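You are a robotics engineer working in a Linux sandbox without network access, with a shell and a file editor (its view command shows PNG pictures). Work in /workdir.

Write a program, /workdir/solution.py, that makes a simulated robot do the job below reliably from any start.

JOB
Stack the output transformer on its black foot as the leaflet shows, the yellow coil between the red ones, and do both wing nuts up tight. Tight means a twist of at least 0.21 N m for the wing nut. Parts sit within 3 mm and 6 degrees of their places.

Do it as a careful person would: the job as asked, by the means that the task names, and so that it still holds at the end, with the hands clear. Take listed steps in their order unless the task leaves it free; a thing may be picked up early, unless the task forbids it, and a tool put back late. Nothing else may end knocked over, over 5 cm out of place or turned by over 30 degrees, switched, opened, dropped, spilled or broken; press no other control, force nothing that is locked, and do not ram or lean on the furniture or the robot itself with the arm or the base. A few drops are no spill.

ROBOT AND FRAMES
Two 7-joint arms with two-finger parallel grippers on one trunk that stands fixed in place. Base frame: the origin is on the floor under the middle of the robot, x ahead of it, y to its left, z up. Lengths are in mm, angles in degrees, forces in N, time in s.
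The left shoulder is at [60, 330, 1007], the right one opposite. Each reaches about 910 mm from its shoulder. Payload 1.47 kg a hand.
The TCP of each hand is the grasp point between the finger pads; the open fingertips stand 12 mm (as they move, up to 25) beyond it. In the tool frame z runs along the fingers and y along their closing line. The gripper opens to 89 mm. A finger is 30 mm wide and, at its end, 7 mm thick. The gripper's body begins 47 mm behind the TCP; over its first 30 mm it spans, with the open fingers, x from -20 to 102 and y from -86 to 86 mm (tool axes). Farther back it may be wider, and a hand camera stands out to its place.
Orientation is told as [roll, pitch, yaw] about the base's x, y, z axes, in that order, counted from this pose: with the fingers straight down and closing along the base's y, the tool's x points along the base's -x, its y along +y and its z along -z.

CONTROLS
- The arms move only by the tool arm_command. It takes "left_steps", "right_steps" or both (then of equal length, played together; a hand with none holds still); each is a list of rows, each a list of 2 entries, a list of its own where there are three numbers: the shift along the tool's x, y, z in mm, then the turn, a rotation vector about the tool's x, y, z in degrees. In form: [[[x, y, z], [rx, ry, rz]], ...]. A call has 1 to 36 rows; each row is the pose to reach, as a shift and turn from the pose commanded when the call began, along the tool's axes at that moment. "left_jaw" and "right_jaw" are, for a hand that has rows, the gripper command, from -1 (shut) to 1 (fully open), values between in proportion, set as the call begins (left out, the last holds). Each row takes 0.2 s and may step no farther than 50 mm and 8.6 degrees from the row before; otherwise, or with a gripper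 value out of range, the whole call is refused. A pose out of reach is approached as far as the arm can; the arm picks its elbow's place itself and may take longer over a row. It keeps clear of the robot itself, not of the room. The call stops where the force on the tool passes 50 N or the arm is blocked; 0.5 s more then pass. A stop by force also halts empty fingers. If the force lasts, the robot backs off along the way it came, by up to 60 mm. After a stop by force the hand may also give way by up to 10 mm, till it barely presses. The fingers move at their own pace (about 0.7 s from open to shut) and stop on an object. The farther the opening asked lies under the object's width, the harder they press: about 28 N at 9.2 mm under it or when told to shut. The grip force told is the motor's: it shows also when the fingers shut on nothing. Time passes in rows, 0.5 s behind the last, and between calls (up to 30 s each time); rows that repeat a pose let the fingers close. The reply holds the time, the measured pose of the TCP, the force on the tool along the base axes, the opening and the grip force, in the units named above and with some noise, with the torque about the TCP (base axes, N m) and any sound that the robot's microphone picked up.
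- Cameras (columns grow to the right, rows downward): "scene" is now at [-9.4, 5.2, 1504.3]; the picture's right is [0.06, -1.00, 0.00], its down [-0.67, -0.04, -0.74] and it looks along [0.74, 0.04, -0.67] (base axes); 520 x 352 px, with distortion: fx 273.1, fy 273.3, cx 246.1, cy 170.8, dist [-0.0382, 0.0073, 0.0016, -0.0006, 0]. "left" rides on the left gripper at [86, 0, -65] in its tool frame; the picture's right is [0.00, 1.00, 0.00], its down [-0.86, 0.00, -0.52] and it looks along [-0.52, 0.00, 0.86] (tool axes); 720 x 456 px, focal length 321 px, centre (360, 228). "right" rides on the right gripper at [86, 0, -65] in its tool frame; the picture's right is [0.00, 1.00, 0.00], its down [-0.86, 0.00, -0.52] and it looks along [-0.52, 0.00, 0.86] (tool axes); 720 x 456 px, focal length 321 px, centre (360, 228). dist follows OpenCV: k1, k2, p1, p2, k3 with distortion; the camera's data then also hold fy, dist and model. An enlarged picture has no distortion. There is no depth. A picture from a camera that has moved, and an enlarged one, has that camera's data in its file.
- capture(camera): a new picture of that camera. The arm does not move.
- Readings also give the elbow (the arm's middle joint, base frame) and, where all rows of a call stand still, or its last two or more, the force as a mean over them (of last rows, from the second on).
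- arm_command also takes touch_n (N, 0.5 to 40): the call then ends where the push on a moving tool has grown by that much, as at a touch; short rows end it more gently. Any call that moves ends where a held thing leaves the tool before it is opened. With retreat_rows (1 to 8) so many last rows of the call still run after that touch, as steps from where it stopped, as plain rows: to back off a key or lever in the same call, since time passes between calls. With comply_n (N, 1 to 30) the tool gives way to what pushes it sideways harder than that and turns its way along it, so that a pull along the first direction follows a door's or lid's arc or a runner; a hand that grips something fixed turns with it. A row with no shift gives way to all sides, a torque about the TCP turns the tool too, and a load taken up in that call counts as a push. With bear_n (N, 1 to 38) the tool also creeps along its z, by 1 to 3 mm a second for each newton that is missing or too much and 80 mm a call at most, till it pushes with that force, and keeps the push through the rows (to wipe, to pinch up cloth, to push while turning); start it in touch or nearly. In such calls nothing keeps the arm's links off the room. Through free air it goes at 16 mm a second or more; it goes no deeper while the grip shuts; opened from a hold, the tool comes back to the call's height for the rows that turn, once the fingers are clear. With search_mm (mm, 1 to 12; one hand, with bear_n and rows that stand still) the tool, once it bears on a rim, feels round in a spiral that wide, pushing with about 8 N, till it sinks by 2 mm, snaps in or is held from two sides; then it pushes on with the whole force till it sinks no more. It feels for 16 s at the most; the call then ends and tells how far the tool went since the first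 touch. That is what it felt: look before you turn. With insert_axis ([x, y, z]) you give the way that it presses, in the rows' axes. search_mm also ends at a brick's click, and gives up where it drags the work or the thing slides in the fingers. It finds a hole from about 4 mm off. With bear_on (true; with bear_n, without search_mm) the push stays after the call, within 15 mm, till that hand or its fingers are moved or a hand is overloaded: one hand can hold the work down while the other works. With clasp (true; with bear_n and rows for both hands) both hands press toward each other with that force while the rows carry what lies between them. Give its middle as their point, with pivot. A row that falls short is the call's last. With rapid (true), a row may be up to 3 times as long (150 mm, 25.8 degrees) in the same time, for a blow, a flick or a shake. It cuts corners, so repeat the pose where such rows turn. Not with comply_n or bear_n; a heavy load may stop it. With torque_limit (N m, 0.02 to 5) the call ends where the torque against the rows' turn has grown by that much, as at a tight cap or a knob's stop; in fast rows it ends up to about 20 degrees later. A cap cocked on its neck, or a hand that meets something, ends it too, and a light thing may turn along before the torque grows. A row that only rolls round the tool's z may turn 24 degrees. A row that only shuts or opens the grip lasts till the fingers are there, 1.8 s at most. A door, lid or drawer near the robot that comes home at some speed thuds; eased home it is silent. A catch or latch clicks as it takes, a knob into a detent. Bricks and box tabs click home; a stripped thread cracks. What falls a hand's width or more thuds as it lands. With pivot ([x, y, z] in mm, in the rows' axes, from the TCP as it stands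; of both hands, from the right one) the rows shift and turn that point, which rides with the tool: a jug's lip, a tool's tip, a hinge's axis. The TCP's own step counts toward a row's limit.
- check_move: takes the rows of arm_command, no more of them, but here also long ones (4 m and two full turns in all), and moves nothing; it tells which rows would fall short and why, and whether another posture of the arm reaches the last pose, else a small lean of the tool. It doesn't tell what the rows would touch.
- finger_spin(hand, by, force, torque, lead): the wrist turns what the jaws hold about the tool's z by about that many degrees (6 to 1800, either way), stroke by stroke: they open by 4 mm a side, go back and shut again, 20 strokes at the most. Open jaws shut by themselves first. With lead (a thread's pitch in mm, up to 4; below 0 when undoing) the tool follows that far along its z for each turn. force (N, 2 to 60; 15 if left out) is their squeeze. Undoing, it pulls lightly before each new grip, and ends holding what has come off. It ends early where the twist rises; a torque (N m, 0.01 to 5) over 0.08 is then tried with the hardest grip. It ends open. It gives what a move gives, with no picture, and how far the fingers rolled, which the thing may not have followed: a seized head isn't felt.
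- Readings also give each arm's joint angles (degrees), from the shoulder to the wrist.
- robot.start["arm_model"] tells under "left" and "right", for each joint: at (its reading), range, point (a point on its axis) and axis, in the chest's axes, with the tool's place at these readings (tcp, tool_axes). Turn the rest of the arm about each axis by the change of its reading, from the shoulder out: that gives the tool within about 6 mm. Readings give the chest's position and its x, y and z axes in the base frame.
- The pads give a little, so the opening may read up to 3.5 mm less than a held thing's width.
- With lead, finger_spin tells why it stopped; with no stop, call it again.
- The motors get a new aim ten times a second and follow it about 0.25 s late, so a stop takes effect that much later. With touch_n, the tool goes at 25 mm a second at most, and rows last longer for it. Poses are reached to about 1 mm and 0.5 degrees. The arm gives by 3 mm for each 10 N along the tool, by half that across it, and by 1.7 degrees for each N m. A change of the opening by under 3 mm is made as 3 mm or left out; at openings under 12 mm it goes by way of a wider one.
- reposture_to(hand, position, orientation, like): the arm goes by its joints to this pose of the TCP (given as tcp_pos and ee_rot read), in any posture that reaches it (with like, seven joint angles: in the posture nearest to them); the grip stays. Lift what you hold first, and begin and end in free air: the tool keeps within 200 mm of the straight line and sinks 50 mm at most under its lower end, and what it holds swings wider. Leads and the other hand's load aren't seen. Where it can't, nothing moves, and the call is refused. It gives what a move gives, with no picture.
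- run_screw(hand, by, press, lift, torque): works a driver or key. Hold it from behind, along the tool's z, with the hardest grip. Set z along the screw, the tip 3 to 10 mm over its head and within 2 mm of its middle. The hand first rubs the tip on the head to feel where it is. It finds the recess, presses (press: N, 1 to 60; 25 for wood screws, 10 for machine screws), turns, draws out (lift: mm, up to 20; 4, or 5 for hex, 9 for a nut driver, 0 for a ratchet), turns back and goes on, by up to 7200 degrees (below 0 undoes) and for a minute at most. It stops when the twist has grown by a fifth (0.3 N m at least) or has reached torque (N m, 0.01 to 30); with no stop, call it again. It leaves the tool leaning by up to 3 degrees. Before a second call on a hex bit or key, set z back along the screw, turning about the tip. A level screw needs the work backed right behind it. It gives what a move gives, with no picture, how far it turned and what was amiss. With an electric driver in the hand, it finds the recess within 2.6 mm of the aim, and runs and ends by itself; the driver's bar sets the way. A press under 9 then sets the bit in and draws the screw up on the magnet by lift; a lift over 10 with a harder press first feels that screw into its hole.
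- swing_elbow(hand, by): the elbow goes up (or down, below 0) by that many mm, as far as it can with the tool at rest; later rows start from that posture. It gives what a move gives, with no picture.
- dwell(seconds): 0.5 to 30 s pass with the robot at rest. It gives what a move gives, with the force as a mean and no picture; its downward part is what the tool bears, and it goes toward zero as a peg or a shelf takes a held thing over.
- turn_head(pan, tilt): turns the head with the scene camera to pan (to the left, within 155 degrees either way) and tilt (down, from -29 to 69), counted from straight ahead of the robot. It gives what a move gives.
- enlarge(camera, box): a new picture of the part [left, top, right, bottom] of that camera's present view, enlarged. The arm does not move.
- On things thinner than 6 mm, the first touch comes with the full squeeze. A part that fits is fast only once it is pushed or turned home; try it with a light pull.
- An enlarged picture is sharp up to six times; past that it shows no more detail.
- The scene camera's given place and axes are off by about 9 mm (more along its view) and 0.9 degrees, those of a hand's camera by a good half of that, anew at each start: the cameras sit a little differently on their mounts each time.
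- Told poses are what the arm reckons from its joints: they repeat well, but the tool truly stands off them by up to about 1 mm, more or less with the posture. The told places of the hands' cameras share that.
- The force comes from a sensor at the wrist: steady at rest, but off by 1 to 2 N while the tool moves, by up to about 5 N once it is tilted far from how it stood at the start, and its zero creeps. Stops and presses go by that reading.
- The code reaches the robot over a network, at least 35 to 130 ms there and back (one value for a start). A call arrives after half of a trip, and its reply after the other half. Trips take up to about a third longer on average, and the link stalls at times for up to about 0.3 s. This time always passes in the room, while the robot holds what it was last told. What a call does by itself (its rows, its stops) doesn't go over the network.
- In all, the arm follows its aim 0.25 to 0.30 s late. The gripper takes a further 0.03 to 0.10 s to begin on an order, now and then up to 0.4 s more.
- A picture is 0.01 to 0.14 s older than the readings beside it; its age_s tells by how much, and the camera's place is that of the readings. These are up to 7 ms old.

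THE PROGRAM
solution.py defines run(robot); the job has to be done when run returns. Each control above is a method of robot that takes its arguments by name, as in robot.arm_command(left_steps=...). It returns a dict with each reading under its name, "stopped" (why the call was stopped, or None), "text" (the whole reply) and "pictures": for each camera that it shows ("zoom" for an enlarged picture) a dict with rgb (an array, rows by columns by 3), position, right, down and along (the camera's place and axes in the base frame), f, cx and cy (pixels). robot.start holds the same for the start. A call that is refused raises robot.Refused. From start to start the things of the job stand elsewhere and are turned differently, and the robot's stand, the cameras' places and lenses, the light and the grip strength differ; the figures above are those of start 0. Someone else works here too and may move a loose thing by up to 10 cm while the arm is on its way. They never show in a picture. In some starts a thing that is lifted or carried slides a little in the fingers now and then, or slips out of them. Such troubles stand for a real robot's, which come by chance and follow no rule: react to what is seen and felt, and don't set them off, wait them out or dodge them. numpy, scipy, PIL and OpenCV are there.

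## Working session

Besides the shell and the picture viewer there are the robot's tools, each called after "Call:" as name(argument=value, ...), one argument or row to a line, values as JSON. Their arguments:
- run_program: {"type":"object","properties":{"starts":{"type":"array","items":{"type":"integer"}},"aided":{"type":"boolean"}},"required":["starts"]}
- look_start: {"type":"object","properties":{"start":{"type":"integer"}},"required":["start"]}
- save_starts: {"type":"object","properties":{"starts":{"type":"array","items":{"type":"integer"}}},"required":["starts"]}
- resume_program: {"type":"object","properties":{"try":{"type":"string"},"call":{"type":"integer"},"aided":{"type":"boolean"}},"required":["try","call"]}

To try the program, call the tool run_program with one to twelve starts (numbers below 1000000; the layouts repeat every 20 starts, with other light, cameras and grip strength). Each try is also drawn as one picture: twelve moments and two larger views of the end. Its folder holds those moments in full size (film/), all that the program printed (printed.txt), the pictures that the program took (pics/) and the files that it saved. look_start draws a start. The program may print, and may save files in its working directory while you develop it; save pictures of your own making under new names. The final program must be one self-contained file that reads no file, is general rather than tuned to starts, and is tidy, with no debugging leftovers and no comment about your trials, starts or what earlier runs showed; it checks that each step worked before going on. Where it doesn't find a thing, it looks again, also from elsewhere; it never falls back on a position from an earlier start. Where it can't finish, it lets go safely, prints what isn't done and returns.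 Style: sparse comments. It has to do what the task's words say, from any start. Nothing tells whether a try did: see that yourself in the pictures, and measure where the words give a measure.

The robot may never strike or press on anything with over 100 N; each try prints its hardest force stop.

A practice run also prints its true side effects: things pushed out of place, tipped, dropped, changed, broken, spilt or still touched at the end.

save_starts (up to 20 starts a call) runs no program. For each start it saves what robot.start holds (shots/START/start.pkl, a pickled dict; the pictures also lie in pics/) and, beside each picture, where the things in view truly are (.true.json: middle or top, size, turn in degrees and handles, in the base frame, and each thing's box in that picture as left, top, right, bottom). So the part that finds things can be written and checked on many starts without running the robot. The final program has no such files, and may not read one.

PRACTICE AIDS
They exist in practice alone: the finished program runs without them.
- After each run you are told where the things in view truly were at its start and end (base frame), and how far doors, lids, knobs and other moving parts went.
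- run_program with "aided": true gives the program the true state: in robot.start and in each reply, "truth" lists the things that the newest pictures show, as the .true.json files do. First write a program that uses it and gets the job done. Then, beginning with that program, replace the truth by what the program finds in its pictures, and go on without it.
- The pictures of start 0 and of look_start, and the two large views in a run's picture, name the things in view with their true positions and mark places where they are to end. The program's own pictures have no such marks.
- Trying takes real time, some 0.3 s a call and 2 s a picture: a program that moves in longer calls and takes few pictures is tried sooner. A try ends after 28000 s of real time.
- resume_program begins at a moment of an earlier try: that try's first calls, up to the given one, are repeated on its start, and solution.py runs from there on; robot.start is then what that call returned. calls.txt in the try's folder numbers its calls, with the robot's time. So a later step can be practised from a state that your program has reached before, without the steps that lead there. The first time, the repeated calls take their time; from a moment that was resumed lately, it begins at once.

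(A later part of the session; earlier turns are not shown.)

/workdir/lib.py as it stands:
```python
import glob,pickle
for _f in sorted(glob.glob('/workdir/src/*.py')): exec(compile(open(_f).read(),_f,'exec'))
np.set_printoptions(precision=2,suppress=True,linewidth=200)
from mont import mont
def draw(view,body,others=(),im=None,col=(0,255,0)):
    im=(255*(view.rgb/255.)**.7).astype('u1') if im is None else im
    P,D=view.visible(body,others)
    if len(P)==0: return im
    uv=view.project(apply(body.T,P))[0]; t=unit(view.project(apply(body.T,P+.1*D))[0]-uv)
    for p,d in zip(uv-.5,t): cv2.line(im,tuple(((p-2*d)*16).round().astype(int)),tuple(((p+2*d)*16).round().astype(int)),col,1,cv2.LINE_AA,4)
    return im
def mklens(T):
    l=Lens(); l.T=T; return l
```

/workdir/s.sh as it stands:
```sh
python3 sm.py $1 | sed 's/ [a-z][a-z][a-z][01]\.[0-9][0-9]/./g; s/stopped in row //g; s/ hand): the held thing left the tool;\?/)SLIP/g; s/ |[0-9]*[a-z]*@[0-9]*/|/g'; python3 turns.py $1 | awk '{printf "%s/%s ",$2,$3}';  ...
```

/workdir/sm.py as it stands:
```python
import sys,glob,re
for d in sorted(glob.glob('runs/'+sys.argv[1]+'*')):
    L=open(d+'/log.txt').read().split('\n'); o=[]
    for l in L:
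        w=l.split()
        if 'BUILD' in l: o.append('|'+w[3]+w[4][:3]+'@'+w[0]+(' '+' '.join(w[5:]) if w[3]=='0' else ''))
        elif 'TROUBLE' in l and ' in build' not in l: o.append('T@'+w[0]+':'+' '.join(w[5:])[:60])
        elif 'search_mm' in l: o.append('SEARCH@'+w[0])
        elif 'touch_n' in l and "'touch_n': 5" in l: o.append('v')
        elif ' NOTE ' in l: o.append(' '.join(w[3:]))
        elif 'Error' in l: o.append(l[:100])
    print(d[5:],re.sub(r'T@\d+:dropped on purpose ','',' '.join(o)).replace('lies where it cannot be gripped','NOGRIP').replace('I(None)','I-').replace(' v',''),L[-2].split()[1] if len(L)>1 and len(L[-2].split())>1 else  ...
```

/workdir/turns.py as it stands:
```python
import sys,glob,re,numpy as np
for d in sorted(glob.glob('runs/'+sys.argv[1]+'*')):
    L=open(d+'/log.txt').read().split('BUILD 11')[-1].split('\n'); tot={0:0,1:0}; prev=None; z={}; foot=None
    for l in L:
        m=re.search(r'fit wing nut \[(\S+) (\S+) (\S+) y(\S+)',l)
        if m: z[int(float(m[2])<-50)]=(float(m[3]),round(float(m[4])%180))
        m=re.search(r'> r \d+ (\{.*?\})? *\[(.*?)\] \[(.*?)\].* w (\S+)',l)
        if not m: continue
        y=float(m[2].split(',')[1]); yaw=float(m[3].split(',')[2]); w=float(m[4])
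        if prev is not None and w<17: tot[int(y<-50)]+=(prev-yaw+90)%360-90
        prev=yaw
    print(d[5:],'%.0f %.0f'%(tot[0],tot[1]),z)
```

Call:
run_program(
  starts=[83,84,85,86,87,88,89,90,91,92,93,94],
)

```text
start 83: the program ran to its end; ended at 1002 s after 553 calls; force stops 0; side effects: none; picture: runs/052_start83/film.png
truly, at the start (base frame, mm): three-legged iron core middle [756.0, 170.0, 782.0], turned -90.0 degrees; red coil middle [706.0, 305.0, 763.0], turned -90.0 degrees; yellow coil middle [788.0, 305.0, 763.0], turned -90.0 degrees; red coil middle [624.0, 305.0, 763.0], turned -90.0 degrees; iron bar middle [656.0, 170.0, 771.0], turned -90.0 degrees; steel clamp channel middle [711.0, -260.0, 768.0], turned -90.0 degrees; terminal strip middle [781.0, -260.0, 770.0], turned -90.0 degrees; white collar middle [641.0, -230.0, 764.0], turned -90.0 degrees; white collar middle [641.0, -290.0, 764.0], turned -90.0 degrees; wing nut middle [771.0, -410.0, 766.0], turned 10.0 degrees; folded teal t-shirt middle [707.0, -633.0, 774.0], turned -89.0 degrees; folded teal t-shirt middle [713.0, -628.0, 754.0], turned -91.0 degrees
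truly, at the end (base frame, mm): three-legged iron core middle [696.0, -51.0, 786.0], turned -90.0 degrees; red coil middle [696.0, -51.0, 780.0], turned -90.0 degrees; yellow coil middle [696.0, -51.0, 792.0], turned -90.0 degrees; red coil middle [696.0, -51.0, 804.0], turned -90.0 degrees; iron bar middle [696.0, -51.0, 818.0], turned -91.0 degrees; steel clamp channel middle [696.0, -50.0, 821.0], turned -91.0 degrees; terminal strip middle [697.0, -50.0, 846.0], turned -91.0 degrees; wing nut middle [695.0, -104.0, 854.0], turned -44.0 degrees; wing nut middle [697.0, 4.0, 854.0], turned -31.0 degrees; teal t-shirt middle [684.0, 491.0, 789.0], its own corners (two of the hem, then the upper outer ends) [[692.0, 398.0, 748.0], [665.0, 502.0, 747.0], [813.0, 411.0, 757.0], [624.0, 422.0, 746.0]], the middle of its top edge [716.0, 602.0, 750.0], 12% lying open; folded teal t-shirt middle [707.0, -633.0, 774.0], turned -89.0 degrees; folded teal t-shirt middle [713.0, -628.0, 754.0], turned -91.0 degrees; transformer foot middle [696.0, -50.0, 808.0], turned -91.0 degrees; transformer board middle [686.0, -50.0, 758.0], turned -90.0 degrees

start 84: the program ran to its end; ended at 744 s after 443 calls; force stops 0; side effects: none; picture: runs/052_start84/film.png
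truly, at the start (base frame, mm): three-legged iron core middle [756.0, 170.0, 782.0], turned -90.0 degrees; red coil middle [706.0, 305.0, 763.0], turned -90.0 degrees; yellow coil middle [788.0, 305.0, 763.0], turned -90.0 degrees; red coil middle [624.0, 305.0, 763.0], turned -90.0 degrees; iron bar middle [656.0, 170.0, 771.0], turned -90.0 degrees; steel clamp channel middle [711.0, -260.0, 768.0], turned -90.0 degrees; terminal strip middle [781.0, -260.0, 770.0], turned -90.0 degrees; white collar middle [641.0, -230.0, 764.0], turned -90.0 degrees; white collar middle [641.0, -290.0, 764.0], turned -90.0 degrees; wing nut middle [691.0, -410.0, 766.0], turned -20.0 degrees; wing nut middle [771.0, -410.0, 766.0], turned 10.0 degrees; folded teal t-shirt middle [707.0, -633.0, 774.0], turned -89.0 degrees; folded teal t-shirt middle [713.0, -628.0, 754.0], turned -91.0 degrees
truly, at the end (base frame, mm): three-legged iron core middle [696.0, -51.0, 786.0], turned -91.0 degrees; red coil middle [696.0, -51.0, 780.0], turned -91.0 degrees; yellow coil middle [696.0, -51.0, 792.0], turned -90.0 degrees; red coil middle [696.0, -51.0, 804.0], turned -91.0 degrees; iron bar middle [696.0, -50.0, 818.0], turned -91.0 degrees; steel clamp channel middle [696.0, -51.0, 821.0], turned -91.0 degrees; terminal strip middle [697.0, -51.0, 846.0], turned -91.0 degrees; white collar middle [696.0, -105.0, 834.0], turned -61.0 degrees; wing nut middle [695.0, -105.0, 854.0], turned -59.0 degrees; wing nut middle [696.0, 3.0, 854.0], turned -29.0 degrees; teal t-shirt middle [684.0, 491.0, 789.0], its own corners (two of the hem, then the upper outer ends) [[692.0, 398.0, 748.0], [665.0, 502.0, 747.0], [813.0, 411.0, 757.0], [624.0, 422.0, 746.0]], the middle of its top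 edge [716.0, 602.0, 750.0], 12% lying open; folded teal t-shirt middle [707.0, -633.0, 774.0], turned -89.0 degrees; folded teal t-shirt middle [713.0, -628.0, 754.0], turned -91.0 degrees; transformer foot middle [696.0, -51.0, 808.0], turned -91.0 degrees; transformer board middle [686.0, -50.0, 758.0], turned -90.0 degrees

start 85: the program ran to its end; ended at 761 s after 455 calls; force stops 0; side effects: none; picture: runs/052_start85/film.png
truly, at the start (base frame, mm): three-legged iron core middle [756.0, 170.0, 782.0], turned -90.0 degrees; red coil middle [706.0, 305.0, 763.0], turned -90.0 degrees; yellow coil middle [788.0, 305.0, 763.0], turned -90.0 degrees; red coil middle [624.0, 305.0, 763.0], turned -90.0 degrees; iron bar middle [656.0, 170.0, 771.0], turned -90.0 degrees; steel clamp channel middle [711.0, -260.0, 768.0], turned -90.0 degrees; terminal strip middle [781.0, -260.0, 770.0], turned -90.0 degrees; white collar middle [641.0, -230.0, 764.0], turned -90.0 degrees; white collar middle [641.0, -290.0, 764.0], turned -90.0 degrees; wing nut middle [691.0, -410.0, 766.0], turned -20.0 degrees; wing nut middle [771.0, -410.0, 766.0], turned 10.0 degrees
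truly, at the end (base frame, mm): three-legged iron core middle [696.0, -51.0, 786.0], turned -90.0 degrees; red coil middle [696.0, -52.0, 780.0], turned -90.0 degrees; yellow coil middle [696.0, -52.0, 792.0], turned -90.0 degrees; red coil middle [696.0, -51.0, 804.0], turned -90.0 degrees; iron bar middle [696.0, -50.0, 818.0], turned -91.0 degrees; steel clamp channel middle [696.0, -50.0, 821.0], turned -91.0 degrees; terminal strip middle [697.0, -50.0, 846.0], turned -91.0 degrees; white collar middle [697.0, 4.0, 834.0], turned -61.0 degrees; wing nut middle [695.0, -105.0, 854.0], turned -61.0 degrees; wing nut middle [697.0, 3.0, 854.0], turned -35.0 degrees; teal t-shirt middle [684.0, 491.0, 789.0], its own corners (two of the hem, then the upper outer ends) [[692.0, 398.0, 748.0], [665.0, 502.0, 747.0], [813.0, 411.0, 757.0], [624.0, 422.0, 746.0]], the middle of its top edge [716.0, 602.0, 750.0], 12% lying open; folded teal t-shirt middle [707.0, -633.0, 774.0], turned -89.0 degrees; folded teal t-shirt middle [713.0, -628.0, 754.0], turned -91.0 degrees; transformer foot middle [696.0, -51.0, 808.0], turned -91.0 degrees; transformer board middle [686.0, -50.0, 758.0], turned -90.0 degrees

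start 86: the program ran to its end; ended at 766 s after 461 calls; force stops 0; side effects: none; picture: runs/052_start86/film.png
truly, at the start (base frame, mm): three-legged iron core middle [756.0, 170.0, 782.0], turned -90.0 degrees; red coil middle [706.0, 305.0, 763.0], turned -90.0 degrees; yellow coil middle [788.0, 305.0, 763.0], turned -90.0 degrees; red coil middle [624.0, 305.0, 763.0], turned -90.0 degrees; iron bar middle [656.0, 170.0, 771.0], turned -90.0 degrees; steel clamp channel middle [711.0, -260.0, 768.0], turned -90.0 degrees; terminal strip middle [781.0, -260.0, 770.0], turned -90.0 degrees; white collar middle [641.0, -230.0, 764.0], turned -90.0 degrees; white collar middle [641.0, -290.0, 764.0], turned -90.0 degrees; wing nut middle [691.0, -410.0, 766.0], turned -20.0 degrees; wing nut middle [771.0, -410.0, 766.0], turned 10.0 degrees
truly, at the end (base frame, mm): three-legged iron core middle [696.0, -51.0, 786.0], turned -90.0 degrees; red coil middle [696.0, -52.0, 780.0], turned -89.0 degrees; yellow coil middle [697.0, -52.0, 792.0], turned -89.0 degrees; red coil middle [696.0, -52.0, 804.0], turned -89.0 degrees; iron bar middle [697.0, -50.0, 818.0], turned -91.0 degrees; steel clamp channel middle [697.0, -50.0, 821.0], turned -91.0 degrees; terminal strip middle [696.0, -50.0, 846.0], turned -90.0 degrees; white collar middle [696.0, -105.0, 834.0], turned -61.0 degrees; wing nut middle [697.0, 3.0, 854.0], turned -28.0 degrees; teal t-shirt middle [684.0, 491.0, 789.0], its own corners (two of the hem, then the upper outer ends) [[692.0, 398.0, 748.0], [665.0, 502.0, 747.0], [813.0, 411.0, 757.0], [624.0, 422.0, 746.0]], the middle of its top edge [716.0, 602.0, 750.0], 12% lying open; folded teal t-shirt middle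 [707.0, -633.0, 774.0], turned -89.0 degrees; folded teal t-shirt middle [713.0, -628.0, 754.0], turned -91.0 degrees; transformer foot middle [696.0, -51.0, 808.0], turned -91.0 degrees; transformer board middle [686.0, -50.0, 758.0], turned -90.0 degrees

start 87: the program ran to its end; ended at 676 s after 331 calls; force stops 0; side effects: none; picture: runs/052_start87/film.png
truly, at the start (base frame, mm): three-legged iron core middle [756.0, 170.0, 782.0], turned -90.0 degrees; red coil middle [706.0, 305.0, 763.0], turned -90.0 degrees; yellow coil middle [788.0, 305.0, 763.0], turned -90.0 degrees; red coil middle [624.0, 305.0, 763.0], turned -90.0 degrees; iron bar middle [656.0, 170.0, 771.0], turned -90.0 degrees; steel clamp channel middle [711.0, -260.0, 768.0], turned -90.0 degrees; terminal strip middle [781.0, -260.0, 770.0], turned -90.0 degrees; white collar middle [641.0, -230.0, 764.0], turned -90.0 degrees; white collar middle [641.0, -290.0, 764.0], turned -90.0 degrees; wing nut middle [691.0, -410.0, 766.0], turned -20.0 degrees; transformer foot middle [696.0, -50.0, 808.0], turned -90.0 degrees; transformer board middle [686.0, -50.0, 758.0], turned -90.0 degrees
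truly, at the end (base frame, mm): three-legged iron core middle [553.0, 281.0, 769.0], turned -90.0 degrees; red coil middle [706.0, 305.0, 763.0], turned -90.0 degrees; yellow coil middle [788.0, 305.0, 763.0], turned -90.0 degrees; red coil middle [624.0, 305.0, 763.0], turned -90.0 degrees; iron bar middle [653.0, 170.0, 771.0], turned -90.0 degrees; steel clamp channel middle [711.0, -260.0, 768.0], turned -90.0 degrees; terminal strip middle [781.0, -260.0, 770.0], turned -90.0 degrees; white collar middle [641.0, -230.0, 764.0], turned -90.0 degrees; white collar middle [641.0, -290.0, 764.0], turned -90.0 degrees; wing nut middle [691.0, -410.0, 766.0], turned -20.0 degrees; teal t-shirt middle [684.0, 491.0, 789.0], its own corners (two of the hem, then the upper outer ends) [[692.0, 398.0, 748.0], [665.0, 502.0, 747.0], [813.0, 411.0, 757.0], [624.0, 422.0, 746.0]], the middle of its top edge [716.0, 602.0, 750.0], 12% lying open; folded teal t-shirt middle [707.0, -633.0, 774.0], turned -89.0 degrees; folded teal t-shirt middle [713.0, -628.0, 754.0], turned -91.0 degrees; transformer foot middle [696.0, -50.0, 808.0], turned -90.0 degrees; transformer board middle [686.0, -50.0, 758.0], turned -90.0 degrees
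Stopped: no core was found. Not done: core, red coil, yellow coil, red coil, bar, channel, collar, collar, strip, wing nut, wing nut, tightening the wing nuts

start 88: the program ran to its end; ended at 725 s after 425 calls; force stops 0; side effects: none; picture: runs/052_start88/film.png
truly, at the start (base frame, mm): three-legged iron core middle [756.0, 170.0, 782.0], turned -90.0 degrees; red coil middle [706.0, 305.0, 763.0], turned -90.0 degrees; yellow coil middle [788.0, 305.0, 763.0], turned -90.0 degrees; red coil middle [624.0, 305.0, 763.0], turned -90.0 degrees; iron bar middle [656.0, 170.0, 771.0], turned -90.0 degrees; steel clamp channel middle [711.0, -260.0, 768.0], turned -90.0 degrees; terminal strip middle [781.0, -260.0, 770.0], turned -90.0 degrees; white collar middle [641.0, -230.0, 764.0], turned -90.0 degrees; white collar middle [641.0, -290.0, 764.0], turned -90.0 degrees; wing nut middle [771.0, -410.0, 766.0], turned 10.0 degrees
truly, at the end (base frame, mm): three-legged iron core middle [697.0, -51.0, 786.0], turned -91.0 degrees; red coil middle [697.0, -52.0, 804.0], turned -91.0 degrees; yellow coil middle [697.0, -51.0, 792.0], turned -90.0 degrees; red coil middle [697.0, -52.0, 780.0], turned -90.0 degrees; iron bar middle [696.0, -51.0, 818.0], turned -91.0 degrees; steel clamp channel middle [697.0, -50.0, 821.0], turned -91.0 degrees; terminal strip middle [697.0, -50.0, 846.0], turned -91.0 degrees; white collar middle [697.0, 3.0, 834.0], turned -61.0 degrees; wing nut middle [695.0, -105.0, 854.0], turned -57.0 degrees; wing nut middle [697.0, 3.0, 854.0], turned -28.0 degrees; teal t-shirt middle [684.0, 491.0, 789.0], its own corners (two of the hem, then the upper outer ends) [[692.0, 398.0, 748.0],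 [665.0, 502.0, 747.0], [813.0, 411.0, 757.0], [624.0, 422.0, 746.0]], the middle of its top edge [716.0, 602.0, 750.0], 12% lying open; folded teal t-shirt middle [707.0, -633.0, 774.0], turned -89.0 degrees; folded teal t-shirt middle [713.0, -628.0, 754.0], turned -91.0 degrees; transformer foot middle [696.0, -51.0, 808.0], turned -91.0 degrees; transformer board middle [686.0, -50.0, 758.0], turned -90.0 degrees

start 89: the program ran to its end; ended at 767 s after 460 calls; force stops 0; side effects: none; picture: runs/052_start89/film.png
truly, at the start (base frame, mm): three-legged iron core middle [756.0, 170.0, 782.0], turned -90.0 degrees; red coil middle [706.0, 305.0, 763.0], turned -90.0 degrees; yellow coil middle [788.0, 305.0, 763.0], turned -90.0 degrees; red coil middle [624.0, 305.0, 763.0], turned -90.0 degrees; iron bar middle [656.0, 170.0, 771.0], turned -90.0 degrees; steel clamp channel middle [711.0, -260.0, 768.0], turned -90.0 degrees; terminal strip middle [781.0, -260.0, 770.0], turned -90.0 degrees; white collar middle [641.0, -230.0, 764.0], turned -90.0 degrees; white collar middle [641.0, -290.0, 764.0], turned -90.0 degrees; wing nut middle [691.0, -410.0, 766.0], turned -20.0 degrees; wing nut middle [771.0, -410.0, 766.0], turned 10.0 degrees; transformer foot middle [696.0, -50.0, 808.0], turned -90.0 degrees; transformer board middle [686.0, -50.0, 758.0], turned -90.0 degrees
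truly, at the end (base frame, mm): three-legged iron core middle [696.0, -51.0, 786.0], turned -91.0 degrees; red coil middle [695.0, -51.0, 780.0], turned -91.0 degrees; yellow coil middle [696.0, -51.0, 792.0], turned -91.0 degrees; red coil middle [696.0, -51.0, 804.0], turned -90.0 degrees; iron bar middle [696.0, -51.0, 818.0], turned -90.0 degrees; steel clamp channel middle [696.0, -51.0, 821.0], turned -91.0 degrees; terminal strip middle [696.0, -50.0, 846.0], turned -90.0 degrees; wing nut middle [696.0, 3.0, 854.0], turned -30.0 degrees; teal t-shirt middle [684.0, 491.0, 789.0], its own corners (two of the hem, then the upper outer ends) [[692.0, 398.0, 748.0], [665.0, 502.0, 747.0], [813.0, 411.0, 757.0], [624.0, 422.0, 746.0]], the middle of its top edge [716.0, 602.0, 750.0], 12% lying open; folded teal t-shirt middle [707.0, -633.0, 774.0], turned -89.0 degrees; folded teal t-shirt middle [713.0, -628.0, 754.0], turned -91.0 degrees; transformer foot middle [696.0, -51.0, 808.0], turned -91.0 degrees; transformer board middle [686.0, -50.0, 758.0], turned -90.0 degrees

start 90: the program ran to its end; ended at 888 s after 489 calls; force stops 0; side effects: none; picture: runs/052_start90/film.png
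truly, at the start (base frame, mm): three-legged iron core middle [756.0, 170.0, 782.0], turned -90.0 degrees; red coil middle [706.0, 305.0, 763.0], turned -90.0 degrees; yellow coil middle [788.0, 305.0, 763.0], turned -90.0 degrees; red coil middle [624.0, 305.0, 763.0], turned -90.0 degrees; iron bar middle [656.0, 170.0, 771.0], turned -90.0 degrees; steel clamp channel middle [711.0, -260.0, 768.0], turned -90.0 degrees; terminal strip middle [781.0, -260.0, 770.0], turned -90.0 degrees; white collar middle [641.0, -230.0, 764.0], turned -90.0 degrees; white collar middle [641.0, -290.0, 764.0], turned -90.0 degrees; wing nut middle [771.0, -410.0, 766.0], turned 10.0 degrees
truly, at the end (base frame, mm): three-legged iron core middle [696.0, -51.0, 786.0], turned -90.0 degrees; red coil middle [695.0, -51.0, 780.0], turned -90.0 degrees; yellow coil middle [696.0, -51.0, 792.0], turned -90.0 degrees; red coil middle [696.0, -52.0, 804.0], turned -90.0 degrees; steel clamp channel middle [696.0, -50.0, 821.0], turned -91.0 degrees; terminal strip middle [696.0, -50.0, 846.0], turned -90.0 degrees; wing nut middle [696.0, 3.0, 854.0], turned -29.0 degrees; teal t-shirt middle [684.0, 491.0, 789.0], its own corners (two of the hem, then the upper outer ends) [[692.0, 398.0, 748.0], [665.0, 502.0, 747.0], [813.0, 411.0, 757.0], [624.0, 422.0, 746.0]], the middle of its top edge [716.0, 602.0, 750.0], 12% lying open; folded teal t-shirt middle [707.0, -633.0, 774.0], turned -89.0 degrees; folded teal t-shirt middle [713.0, -628.0, 754.0], turned -91.0 degrees; transformer foot middle [696.0, -51.0, 808.0], turned -91.0 degrees; transformer board middle [686.0, -50.0, 758.0], turned -90.0 degrees

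start 91: the program ran to its end; ended at 774 s after 463 calls; force stops 0; side effects: none; picture: runs/052_start91/film.png
truly, at the start (base frame, mm): three-legged iron core middle [756.0, 170.0, 782.0], turned -90.0 degrees; red coil middle [706.0, 305.0, 763.0], turned -90.0 degrees; yellow coil middle [788.0, 305.0, 763.0], turned -90.0 degrees; red coil middle [624.0, 305.0, 763.0], turned -90.0 degrees; iron bar middle [656.0, 170.0, 771.0], turned -90.0 degrees; steel clamp channel middle [711.0, -260.0, 768.0], turned -90.0 degrees; terminal strip middle [781.0, -260.0, 770.0], turned -90.0 degrees; white collar middle [641.0, -230.0, 764.0], turned -90.0 degrees; white collar middle [641.0, -290.0, 764.0], turned -90.0 degrees; wing nut middle [691.0, -410.0, 766.0], turned -20.0 degrees; wing nut middle [771.0, -410.0, 766.0], turned 10.0 degrees; transformer foot middle [696.0, -50.0, 808.0], turned -90.0 degrees; transformer board middle [686.0, -50.0, 758.0], turned -90.0 degrees; folded teal t-shirt middle [707.0, -632.0, 774.0], turned -89.0 degrees; folded teal t-shirt middle [713.0, -628.0, 754.0], turned -91.0 degrees
truly, at the end (base frame, mm): three-legged iron core middle [695.0, -51.0, 786.0], turned -90.0 degrees; red coil middle [695.0, -51.0, 780.0], turned -91.0 degrees; yellow coil middle [695.0, -52.0, 792.0], turned -90.0 degrees; red coil middle [696.0, -51.0, 804.0], turned -90.0 degrees; iron bar middle [696.0, -49.0, 818.0], turned -91.0 degrees; steel clamp channel middle [696.0, -51.0, 821.0], turned -91.0 degrees; terminal strip middle [697.0, -50.0, 846.0], turned -90.0 degrees; wing nut middle [695.0, -104.0, 854.0], turned -62.0 degrees; wing nut middle [696.0, 4.0, 854.0], turned -29.0 degrees; teal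 t-shirt middle [683.0, 492.0, 789.0], its own corners (two of the hem, then the upper outer ends) [[692.0, 398.0, 748.0], [664.0, 502.0, 747.0], [812.0, 411.0, 757.0], [624.0, 423.0, 746.0]], the middle of its top edge [716.0, 602.0, 750.0], 12% lying open; folded teal t-shirt middle [707.0, -632.0, 774.0], turned -89.0 degrees; folded teal t-shirt middle [713.0, -628.0, 754.0], turned -91.0 degrees; transformer foot middle [696.0, -50.0, 808.0], turned -90.0 degrees; transformer board middle [686.0, -50.0, 758.0], turned -90.0 degrees

start 92: the program ran to its end; ended at 740 s after 424 calls; force stops 0; side effects: none; picture: runs/052_start92/film.png
truly, at the start (base frame, mm): three-legged iron core middle [756.0, 170.0, 782.0], turned -90.0 degrees; red coil middle [706.0, 305.0, 763.0], turned -90.0 degrees; yellow coil middle [788.0, 305.0, 763.0], turned -90.0 degrees; red coil middle [624.0, 305.0, 763.0], turned -90.0 degrees; iron bar middle [656.0, 170.0, 771.0], turned -90.0 degrees; steel clamp channel middle [711.0, -260.0, 768.0], turned -90.0 degrees; terminal strip middle [781.0, -260.0, 770.0], turned -90.0 degrees; white collar middle [641.0, -230.0, 764.0], turned -90.0 degrees; white collar middle [641.0, -290.0, 764.0], turned -90.0 degrees; wing nut middle [691.0, -410.0, 766.0], turned -20.0 degrees; wing nut middle [771.0, -410.0, 766.0], turned 10.0 degrees; transformer foot middle [696.0, -50.0, 808.0], turned -90.0 degrees; transformer board middle [686.0, -50.0, 758.0], turned -90.0 degrees
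truly, at the end (base frame, mm): three-legged iron core middle [696.0, -51.0, 786.0], turned -91.0 degrees; red coil middle [697.0, -51.0, 804.0], turned -90.0 degrees; yellow coil middle [697.0, -51.0, 792.0], turned -90.0 degrees; red coil middle [696.0, -52.0, 780.0], turned -90.0 degrees; iron bar middle [696.0, -51.0, 818.0], turned -91.0 degrees; steel clamp channel middle [696.0, -51.0, 821.0], turned -91.0 degrees; terminal strip middle [696.0, -50.0, 846.0], turned -90.0 degrees; white collar middle [697.0, 3.0, 834.0], turned -85.0 degrees; wing nut middle [695.0, -105.0, 854.0], turned -60.0 degrees; wing nut middle [696.0, 3.0, 854.0], turned -30.0 degrees; teal t-shirt middle [684.0, 491.0, 789.0], its own corners (two of the hem, then the upper outer ends) [[692.0, 398.0, 748.0], [665.0, 502.0, 747.0], [813.0, 411.0, 757.0], [624.0, 422.0, 746.0]], the middle of its top edge [716.0, 602.0, 750.0], 12% lying open; folded teal t-shirt middle [707.0, -633.0, 774.0], turned -89.0 degrees; folded teal t-shirt middle [713.0, -628.0, 754.0], turned -91.0 degrees; transformer foot middle [696.0, -51.0, 808.0], turned -91.0 degrees; transformer board middle [686.0, -50.0, 758.0], turned -90.0 degrees

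start 93: the program ran to its end; ended at 717 s after 422 calls; force stops 0; side effects: none; picture: runs/052_start93/film.png
truly, at the start (base frame, mm): three-legged iron core middle [756.0, 170.0, 782.0], turned -90.0 degrees; red coil middle [706.0, 305.0, 763.0], turned -90.0 degrees; yellow coil middle [788.0, 305.0, 763.0], turned -90.0 degrees; red coil middle [624.0, 305.0, 763.0], turned -90.0 degrees; iron bar middle [656.0, 170.0, 771.0], turned -90.0 degrees; steel clamp channel middle [711.0, -260.0, 768.0], turned -90.0 degrees; terminal strip middle [781.0, -260.0, 770.0], turned -90.0 degrees; white collar middle [641.0, -230.0, 764.0], turned -90.0 degrees; white collar middle [641.0, -290.0, 764.0], turned -90.0 degrees; wing nut middle [691.0, -410.0, 766.0], turned -20.0 degrees; wing nut middle [771.0, -410.0, 766.0], turned 10.0 degrees
truly, at the end (base frame, mm): three-legged iron core middle [696.0, -50.0, 786.0], turned -91.0 degrees; red coil middle [697.0, -49.0, 780.0], turned -91.0 degrees; yellow coil middle [697.0, -50.0, 792.0], turned -90.0 degrees; red coil middle [697.0, -49.0, 804.0], turned -90.0 degrees; iron bar middle [696.0, -49.0, 818.0], turned -90.0 degrees; steel clamp channel middle [696.0, -49.0, 821.0], turned -91.0 degrees; terminal strip middle [697.0, -50.0, 846.0], turned -91.0 degrees; white collar middle [697.0, 4.0, 834.0], turned -65.0 degrees; wing nut middle [696.0, 4.0, 854.0], turned -28.0 degrees; teal t-shirt middle [684.0, 491.0, 789.0], its own corners (two of the hem, then the upper outer ends) [[692.0, 398.0, 748.0], [665.0, 502.0, 747.0], [813.0, 411.0, 757.0], [624.0, 422.0, 746.0]], the middle of its top edge [716.0, 602.0, 750.0], 12% lying open; folded teal t-shirt middle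 [707.0, -633.0, 774.0], turned -89.0 degrees; folded teal t-shirt middle [713.0, -628.0, 754.0], turned -91.0 degrees; transformer foot middle [696.0, -50.0, 808.0], turned -91.0 degrees; transformer board middle [686.0, -50.0, 758.0], turned -90.0 degrees

start 94: the program ran to its end; ended at 803 s after 465 calls; force stops 0; side effects: none; picture: runs/052_start94/film.png
truly, at the start (base frame, mm): three-legged iron core middle [756.0, 170.0, 782.0], turned -90.0 degrees; red coil middle [706.0, 305.0, 763.0], turned -90.0 degrees; yellow coil middle [788.0, 305.0, 763.0], turned -90.0 degrees; red coil middle [624.0, 305.0, 763.0], turned -90.0 degrees; iron bar middle [656.0, 170.0, 771.0], turned -90.0 degrees; steel clamp channel middle [711.0, -260.0, 768.0], turned -90.0 degrees; terminal strip middle [781.0, -260.0, 770.0], turned -90.0 degrees; white collar middle [641.0, -230.0, 764.0], turned -90.0 degrees; white collar middle [641.0, -290.0, 764.0], turned -90.0 degrees; wing nut middle [691.0, -410.0, 766.0], turned -20.0 degrees; wing nut middle [771.0, -410.0, 766.0], turned 10.0 degrees; transformer foot middle [696.0, -50.0, 808.0], turned -90.0 degrees; transformer board middle [686.0, -50.0, 758.0], turned -90.0 degrees; teal t-shirt middle [684.0, 491.0, 789.0], its own corners (two of the hem, then the upper outer ends) [[692.0, 398.0, 748.0], [665.0, 502.0, 747.0], [813.0, 411.0, 757.0], [624.0, 422.0, 746.0]], the middle of its top edge [716.0, 602.0, 750.0], 12% lying open; folded teal t-shirt middle [707.0, -633.0, 774.0], turned -89.0 degrees; folded teal t-shirt middle [713.0, -628.0, 754.0], turned -91.0 degrees
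truly, at the end (base frame, mm): three-legged iron core middle [696.0, -51.0, 786.0], turned -91.0 degrees; red coil middle [695.0, -51.0, 780.0], turned -91.0 degrees; yellow coil middle [696.0, -51.0, 792.0], turned -90.0 degrees; red coil middle [696.0, -51.0, 804.0], turned -91.0 degrees; iron bar middle [696.0, -50.0, 818.0], turned -91.0 degrees; steel clamp channel middle [696.0, -50.0, 821.0], turned -91.0 degrees; terminal strip middle [697.0, -50.0, 846.0], turned -91.0 degrees; white collar middle [697.0, 4.0, 834.0], turned -64.0 degrees; wing nut middle [695.0, -104.0, 854.0], turned -67.0 degrees; teal t-shirt middle [684.0, 491.0, 789.0], its own corners (two of the hem, then the upper outer ends) [[692.0, 398.0, 748.0], [665.0, 502.0, 747.0], [813.0, 411.0, 757.0], [624.0, 422.0, 746.0]], the middle of its top edge [716.0, 602.0, 750.0], 12% lying open; folded teal t-shirt middle [707.0, -633.0, 774.0], turned -89.0 degrees; folded teal t-shirt middle [713.0, -628.0, 754.0], turned -91.0 degrees; transformer foot middle [696.0, -50.0, 808.0], turned -91.0 degrees; transformer board middle [686.0, -50.0, 758.0], turned -90.0 degrees
```

```bash
cd /workdir; ./s.sh 052 | cut -c1-420; grep -v '   >' runs/052_start87/log.txt | grep -v ' fit ' | grep -v 'I(None' | cut -c1-190 | head -60
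```

```text
052_start83 v|.......... I- I- I- I- I(0.85,0)| T@89:12 (left)SLIP I(0.94,0) T@102:the red coil is not where it was I(0.86,0) PUT I(0.77,0)| T@152:5 (left)SLIP  I(0.99,0)|||| SEARCH@235| SEARCH@250|| T@276:27 (right)SLIP I(0.93,0) SEARCH@298|| R R t t t t T T T 1002s
052_start84 v|...........||||||||| T@168:7 (right)SLIP I(0.76,1)|| R R t t t t T T T 744s
052_start85 v|...........||||| SEARCH@113| SEARCH@128|||| SEARCH@188| R R t t t t T t T T T 761s
052_start86 v|..........||| I(0.86,0)|||| SEARCH@153|||| R R t t t t T t T T T 766s
052_start87 v|.......... T@34:5 (left)SLIP  I- I- I- I(0.53,80) PUT I- I- I- I- I- I- I- I- I- I- I- I- I- I- I- I- I- I- I- I- I- I- I- I- I- I- I- I- I- I- I- 676s
052_start88 v|........... SEARCH@43||||| SEARCH@119|||||| R R t t t t T T T 725s
052_start89 v|...........|| T@64:22 (left)SLIP I(0.89,1)| T@101:the red coil is not where it was I(0.90,1)|||||||| R R t t t t T T T 767s
052_start90 v|..........|||||| SEARCH@127||| SEARCH@174| I- I- I- I- I- I- I- I- I(0.94,0)| R R t t t t T T T 888s
052_start91 v|........... T@46:the core was not seen in the hand PUT I(0.52,0) SEARCH@77||||||| SEARCH@181|||| R R t t t t T T T 774s
052_start92 v|...........||||| SEARCH@113| SEARCH@128| SEARCH@143|||| R R t t t t T T T 740s
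052_start93 v|...........||||||| SEARCH@141||| SEARCH@187| R R t t t t T T T 717s
052_start94 v|...........||||| SEARCH@113| SEARCH@128| SEARCH@143|||| R R R t t t t T T T 803s
2316/2310 2318/2327 2341/2349 2335/2338 0/0 2315/2325 2316/2327 2313/2318 2315/2328 2320/2326 2317/2311 2295/3060 Stopped: no core was found. Not done: core, red coil, yellow coil, red coil, bar, channel, collar, collar, strip, wing nut, wing nut, tightening the wing nuts
17 36s   felt 756.7
22 47s   felt 753.8
22 47s BUILD 0 core cor1.14 red1.36 yel1.26 bar1.34 cha1.37 col1.15 col1.20 str1.06 win1.17 win1.01
22 47s   plan ('left', [0, 12, 0])
29 58s   pinch [755.3 172.2 796.2 y89.9 t12.0] [25.4 14.  34.8]
34 66s TROUBLE in insert stopped in row 5 (left hand): the held thing left the tool; the commanded pose is now the measured one
45 83s      lying core [709. 165. 772.] 0.49[719.0 167.4 768.8 y-86.0 t79.8] 0.45[668.1 167.9 777.6 y-85.2 t80.0] [41, 43, 45]
51 96s      lying core [661. 165. 772.] 0.43[714.5 167.9 768.2 y-86.5 t77.8] 0.32[716.5 168.0 779.5 y92.2 t82.3] [47, 49, 51]
57 109s      lying core [676. 331. 772.] 0.25[730.5 319.0 760.7 y173.3 t89.0] 0.25[678.7 321.0 761.5 y-18.8 t86.8] [53, 55, 57]
65 126s      lying core [709. 165. 772.] 0.53[718.9 167.6 768.8 y-87.7 t80.1] 0.47[668.2 168.0 777.7 y-83.6 t80.3] [61, 63, 65]
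65 126s   NOTE I(0.53,80)
66 126s    check every row is in reach
67 136s   pinch [688.4 167.9 778.6 y179.6 t45.0] [75.9   9.   35.52]
70 142s   NOTE PUT
70 142s   put [589.9 281.4 786.6 y179.6 t30.9] [587.5 281.4 754.6 y-90.1 t4.3]
85 167s      lying core [576. 278. 772.] 0.44[578.5 281.0 770.0 y81.9 t87.7] 0.34[525.8 281.2 771.0 y-99.4 t87.0] [81, 83, 85]
91 180s      lying core [658. 351. 772.] 0.32[670.9 393.3 784.1 y145.8 t68.6] 0.31[637.1 298.0 749.1 y-179.3 t68.7] [87, 89, 91]
97 193s      lying core [618. 351. 772.] 0.31[595.8 319.6 765.9 y-118.6 t74.0] 0.31[610.2 297.9 749.3 y-179.9 t68.5] [93, 95, 97]
105 211s      lying core [659. 167. 772.] 0.34[689.3 178.2 759.4 y-98.1 t84.1] 0.32[614.2 170.1 763.4 y65.2 t88.3] [101, 103, 105]
111 225s      lying core [715.   5. 772.] 0.30[706.6 -16.6 747.7 y-87.8 t62.0] 0.28[695.7 16.9 743.4 y-0.1 t19.4] [107, 109, 111]
117 238s      lying core [677.   5. 772.] 0.32[705.4 0.9 769.3 y-1.5 t89.6] 0.29[694.3 -25.5 747.7 y180.0 t62.9] [113, 115, 117]
130 261s      lying core [ 699. -127.  772.] 0.38[706.7 -95.2 752.0 y-64.5 t64.4] 0.36[710.5 -98.2 760.1 y-85.5 t64.3] [126, 128, 130]
136 276s      lying core [ 760. -435.  772.] 0.33[794.1 -461.7 763.6 y0.1 t12.5] 0.31[793.5 -461.7 762.5 y0.1 t1.7] [132, 134, 136]
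142 289s      lying core [ 722. -435.  772.] 0.29[738.5 -436.9 760.6 y0.2 t2.4] 0.29[747.1 -401.5 774.1 y147.5 t69.6] [138, 140, 142]
154 311s      lying core [651. 177. 775.] 0.33[649.1 170.1 725.6 y-89.8 t3.5] 0.29[612.2 174.5 774.5 y-138.4 t80.5] [150, 152, 154]
160 324s      lying core [683.  45. 775.] 0.31[684.0 14.3 771.5 y-174.1 t88.6] 0.29[697.2 75.4 778.1 y-167.2 t84.9] [156, 158, 160]
166 338s      lying core [711.  19. 775.] 0.28[688.3 -6.3 783.3 y-63.6 t76.6] 0.28[697.7 72.0 787.3 y143.5 t78.6] [162, 164, 166]
179 363s      lying core [ 691. -141.  771.] 0.38[697.8 -85.0 769.6 y-179.6 t67.6] 0.34[685.0 -111.5 769.9 y-2.4 t89.7] [175, 177, 179]
185 376s      lying core [ 715. -111.  771.] 0.38[697.6 -71.9 764.4 y41.6 t77.6] 0.37[684.0 -84.3 768.7 y82.1 t82.2] [181, 183, 185]
191 391s      lying core [ 754. -449.  771.] 0.31[778.6 -442.9 769.0 y58.1 t81.3] 0.28[741.1 -462.8 747.6 y0.6 t27.0] [187, 189, 191]
203 414s      lying core [632. 319. 775.] 0.34[613.2 301.4 773.7 y41.6 t75.3] 0.33[597.5 317.9 768.2 y-124.6 t75.9] [199, 201, 203]
209 427s      lying core [545. 192. 775.] 0.29[597.0 181.6 755.9 y-90.0 t77.5] 0.28[597.0 187.4 755.9 y-91.3 t77.6] [205, 207, 209]
215 441s      lying core [678. 321. 775.] 0.26[678.8 318.7 761.3 y-168.3 t88.3] 0.26[730.1 329.2 774.0 y-31.4 t83.6] [211, 213, 215]
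224 460s      lying core [665. 139. 771.] 0.32[653.0 180.5 725.8 y90.2 t1.2] 0.29[686.7 166.4 755.8 y-114.4 t68.8] [220, 222, 224]
235 481s      lying core [549. -34. 771.] 0.33[495.9 -22.7 770.5 y-58.5 t71.2] 0.29[497.3 -62.7 772.4 y-91.6 t68.6] [231, 233, 235]
248 506s      lying core [640. 345. 775.] 0.35[615.4 305.2 782.3 y19.6 t69.0] 0.29[598.8 323.4 776.9 y-85.2 t68.6] [244, 246, 248]
254 519s      lying core [680. 345. 775.] 0.35[644.1 401.5 749.6 y-0.1 t69.0] 0.30[672.9 391.6 787.4 y154.1 t67.2] [250, 252, 254]
260 533s      lying core [667. 177. 775.] 0.35[651.3 169.9 725.0 y-89.9 t1.3] 0.28[688.9 177.3 760.1 y-86.5 t81.6] [256, 258, 260]
273 556s      lying core [547.  -0. 772.] 0.35[496.3 17.9 772.2 y-57.7 t70.6] 0.32[498.2 -14.8 775.7 y-116.1 t69.4] [269, 271, 273]
279 569s      lying core [729. -61. 772.] 0.36[684.2 -50.6 770.2 y90.1 t83.1] 0.35[730.6 -42.5 752.5 y-91.2 t63.1] [275, 277, 279]
285 582s      lying core [699. -37. 772.] 0.40[693.0 -24.3 746.2 y157.7 t56.0] 0.39[698.0 -45.5 724.4 y90.2 t4.4] [281, 283, 285]
298 606s      lying core [630. 305. 775.] 0.28[627.6 297.2 754.7 y139.8 t77.2] 0.25[638.9 294.5 766.4 y-139.9 t77.2] [294, 296, 298]
304 619s      lying core [592. 308. 775.] 0.32[607.0 293.3 773.3 y143.9 t77.8] 0.31[609.9 293.5 772.6 y179.1 t77.8] [300, 302, 304]
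310 633s      lying core [651. 149. 775.] 0.29[687.4 162.9 757.4 y-127.7 t73.0] 0.27[650.0 173.5 728.1 y90.2 t2.6] [306, 308, 310]
323 655s      lying core [711. -29. 772.] 0.41[697.6 -25.3 766.0 y-168.4 t84.6] 0.38[707.5 -50.0 750.2 y-67.3 t61.1] [319, 321, 323]
329 668s      lying core [667. -29. 772.] 0.34[706.4 -11.9 766.1 y138.3 t87.5] 0.34[703.4 -46.2 725.7 y-89.7 t10.2] [325, 327, 329]
```

```bash
cd /workdir && cat > zo.py <<'E'
import sys,cv2,numpy as np,glob
ims=[]
for n in sys.argv[2:]:
    im=cv2.resize(cv2.imread(f'runs/{sys.argv[1]}/z{int(n):03d}.png'),(540,342)); cv2.putText(im,n,(4,16),0,0.6,(0,0,255),2); ims.append(im)
while len(ims)%3: ims.append(ims[0]*0)
cv2.imwrite('pics/m.png',np.vstack([np.hstack(ims[i:i+3]) for i in range(0,len(ims),3)]))
E
cat ov.py; python3 ov.py runs/052_start87 61 63 65 81 83 85; awk '$1>=29 && $1<=35 || $1>=66 && $1<=80' runs/052_start87/log.txt | cut -c1-260
```

```text
from lib import *
import sys
K={k.name:k for k in LOOSE+(FOOT,)}
def load(run,n):
    for m,d,fits in pickle.load(open(run+'/fits.pkl','rb')):
        if m==n:
            rgb=cv2.imread(run+'/z%03d.png'%n)[...,::-1].copy(); T=d['told']
            v=View(dict(rgb=rgb,f=d['f'],cx=d['centre'][0],cy=d['centre'][1],position=T[:3,3],right=T[:3,0],down=T[:3,1],along=T[:3,2]),mklens(d['lens']),d.get('w',None))
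            if d.get('w') is None:
                ls=[l for l in open(run+'/log.txt') if ' > ' in l and int(l.split()[0])<n]; v.fingers=[Body(finger_bulk(float(ls[-1].split(' w ')[1].split()[0])),v.tool)]
            return v,[(Part(K[k],T),q,[Part(K[a],b) for a,b in o if a in K]) for k,T,q,o in fits if k in K]
if __name__=='__main__':
    run=glob.glob('runs/'+sys.argv[1]+'*')[0]; ims=[]
    for n in sys.argv[2:]:
        v,fits=load(run,int(n)); im=(255*(v.rgb/255.)**.7).astype('u1'); last={p.kind.name:(p,q,o) for p,q,o in fits}
        for (p,q,o),col in zip(last.values(),((0,255,0),(255,0,255),(0,255,255))): draw(v,p,o,im,col)
        ims.append(im)
    mont(ims,sys.argv[2:],'pics/m.png')
29 58s      fit core [755.3 170.5 753.5 y89.9 t0.0] 0.92 z029
29 58s   pinch [755.3 172.2 796.2 y89.9 t12.0] [25.4 14.  34.8]
30 60s    > l 4 {'left_jaw': -0.11} [756.5, 171.2, 836.0] [0.1, 12.2, 89.8] F [-0.5, -1.0, -0.1] Tz 0.02 w 39.5 
31 62s    > l 10 {'touch_n': 6} [755.9, 172.6, 799.8] [0.1, 12.2, 89.8] F [-0.8, -0.8, 0.0] Tz 0.03 w 39.5 
32 63s    > l 1 {'left_jaw': -1.0} [755.5, 172.6, 799.9] [0.2, 12.2, 89.8] F [-1.9, -0.5, 0.5] Tz 0.0 w 24.7 
33 65s    > l 4  [756.2, 172.7, 804.2] [0.0, 12.1, 89.8] F [-0.2, -0.9, -5.3] Tz 0.01 w 24.7 
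34 66s    > l 22  [651.9, 173.0, 831.4] [0.0, 12.1, 89.8] F [-0.2, -0.9, -0.2] Tz 0.01 w 0.0 stopped in row 5 (left hand): the held thing left the tool; the commanded pose is now the measured one
34 66s TROUBLE in insert stopped in row 5 (left hand): the held thing left the tool; the commanded pose is now the measured one
35 68s    > l 1 {'left_jaw': -0.82} [652.1, 172.5, 831.5] [0.0, 12.2, 89.7] F [-0.5, -0.7, 0.2] Tz 0.01 w 8.0 
66 126s    check every row is in reach
67 136s    > l 18 {'left_jaw': 0.91} [689.9, 167.4, 837.1] [0.9, 45.0, -179.7] F [-0.7, -0.7, -0.7] Tz 0.09 w 84.7 
67 136s   pinch [688.4 167.9 778.6 y179.6 t45.0] [75.9   9.   35.52]
68 138s    > l 4 {'left_jaw': 0.91} [689.0, 168.5, 815.1] [0.5, 44.9, 179.8] F [-0.2, -0.6, -0.8] Tz 0.08 w 84.7 
69 141s    > l 10 {'touch_n': 6} [689.4, 167.0, 781.7] [0.5, 44.9, 179.8] F [-0.4, -0.8, -0.8] Tz 0.11 w 84.7 
70 142s    > l 1 {'left_jaw': -1.0} [689.5, 167.3, 781.9] [0.4, 44.9, 179.7] F [-0.6, -0.7, -0.1] Tz 0.1 w 76.4 
70 142s   NOTE PUT
70 142s   put [589.9 281.4 786.6 y179.6 t30.9] [587.5 281.4 754.6 y-90.1 t4.3]
71 144s    > l 4  [689.4, 166.8, 786.0] [0.4, 44.8, 179.8] F [-0.4, -0.7, -6.3] Tz 0.09 w 76.4 
72 149s    > l 22  [591.2, 280.4, 805.5] [0.2, -30.8, 179.4] F [0.5, 0.4, -4.8] Tz 0.03 w 76.4 
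73 150s    > l 10 {'touch_n': 4} [591.2, 280.2, 800.4] [0.2, -30.7, 179.4] F [1.2, 0.3, -2.9] Tz 0.02 w 76.0 stopped in row 3 (left hand): the force on the tool changed by as much as was asked; the commanded pose now lies on the row's line, as far along as the
74 151s    > l 1 {'left_jaw': 0.86} [591.2, 280.2, 800.5] [0.2, -30.7, 179.4] F [0.5, 0.6, 0.6] Tz 0.03 w 83.2 
75 153s    > l 5  [591.3, 280.3, 852.6] [0.2, -30.7, 179.4] F [0.4, 0.6, 0.6] Tz 0.04 w 83.2 
76 154s    > l 3  [591.1, 280.6, 878.0] [0.2, -30.7, 179.4] F [0.7, 0.2, 0.3] Tz 0.01 w 83.2 
77 155s    > l 2  [590.7, 280.9, 910.0] [0.2, -30.6, 179.4] F [0.6, 0.6, 0.5] Tz 0.04 w 83.2 
78 157s    > l 5 {'left_jaw': 1.0} [586.1, 281.0, 944.0] [0.0, -0.1, 174.9] F [0.5, 0.2, 0.1] Tz 0.0 w 88.9 
80 160s    > l 12 {'left_jaw': 1.0} [577.2, 277.4, 894.6] [-0.1, -0.3, -110.6] F [0.0, -0.2, 0.3] Tz 0.0 w 88.9 Traceback (most recent call last):
  File "/workdir/ov.py", line 13, in <module>
    run=glob.glob('runs/'+sys.argv[1]+'*')[0]; ims=[]
        ~~~~~~~~~~~~~~~~~~~~~~~~~~~~~~~~~~^^^
IndexError: list index out of range
```

View /workdir/pics/m.png

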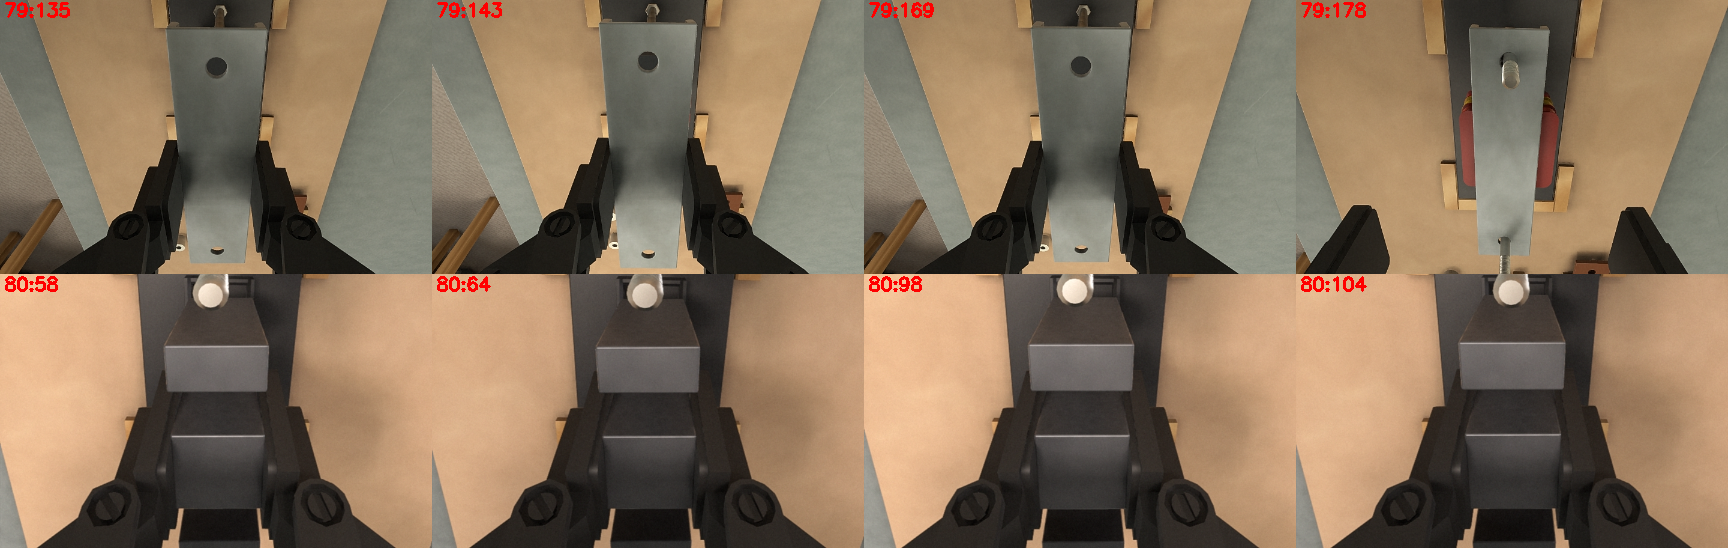

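```bash
cd /workdir && python3 ov.py 052_start87 61 63 65 81 83 85
```

```text
(no output)
```

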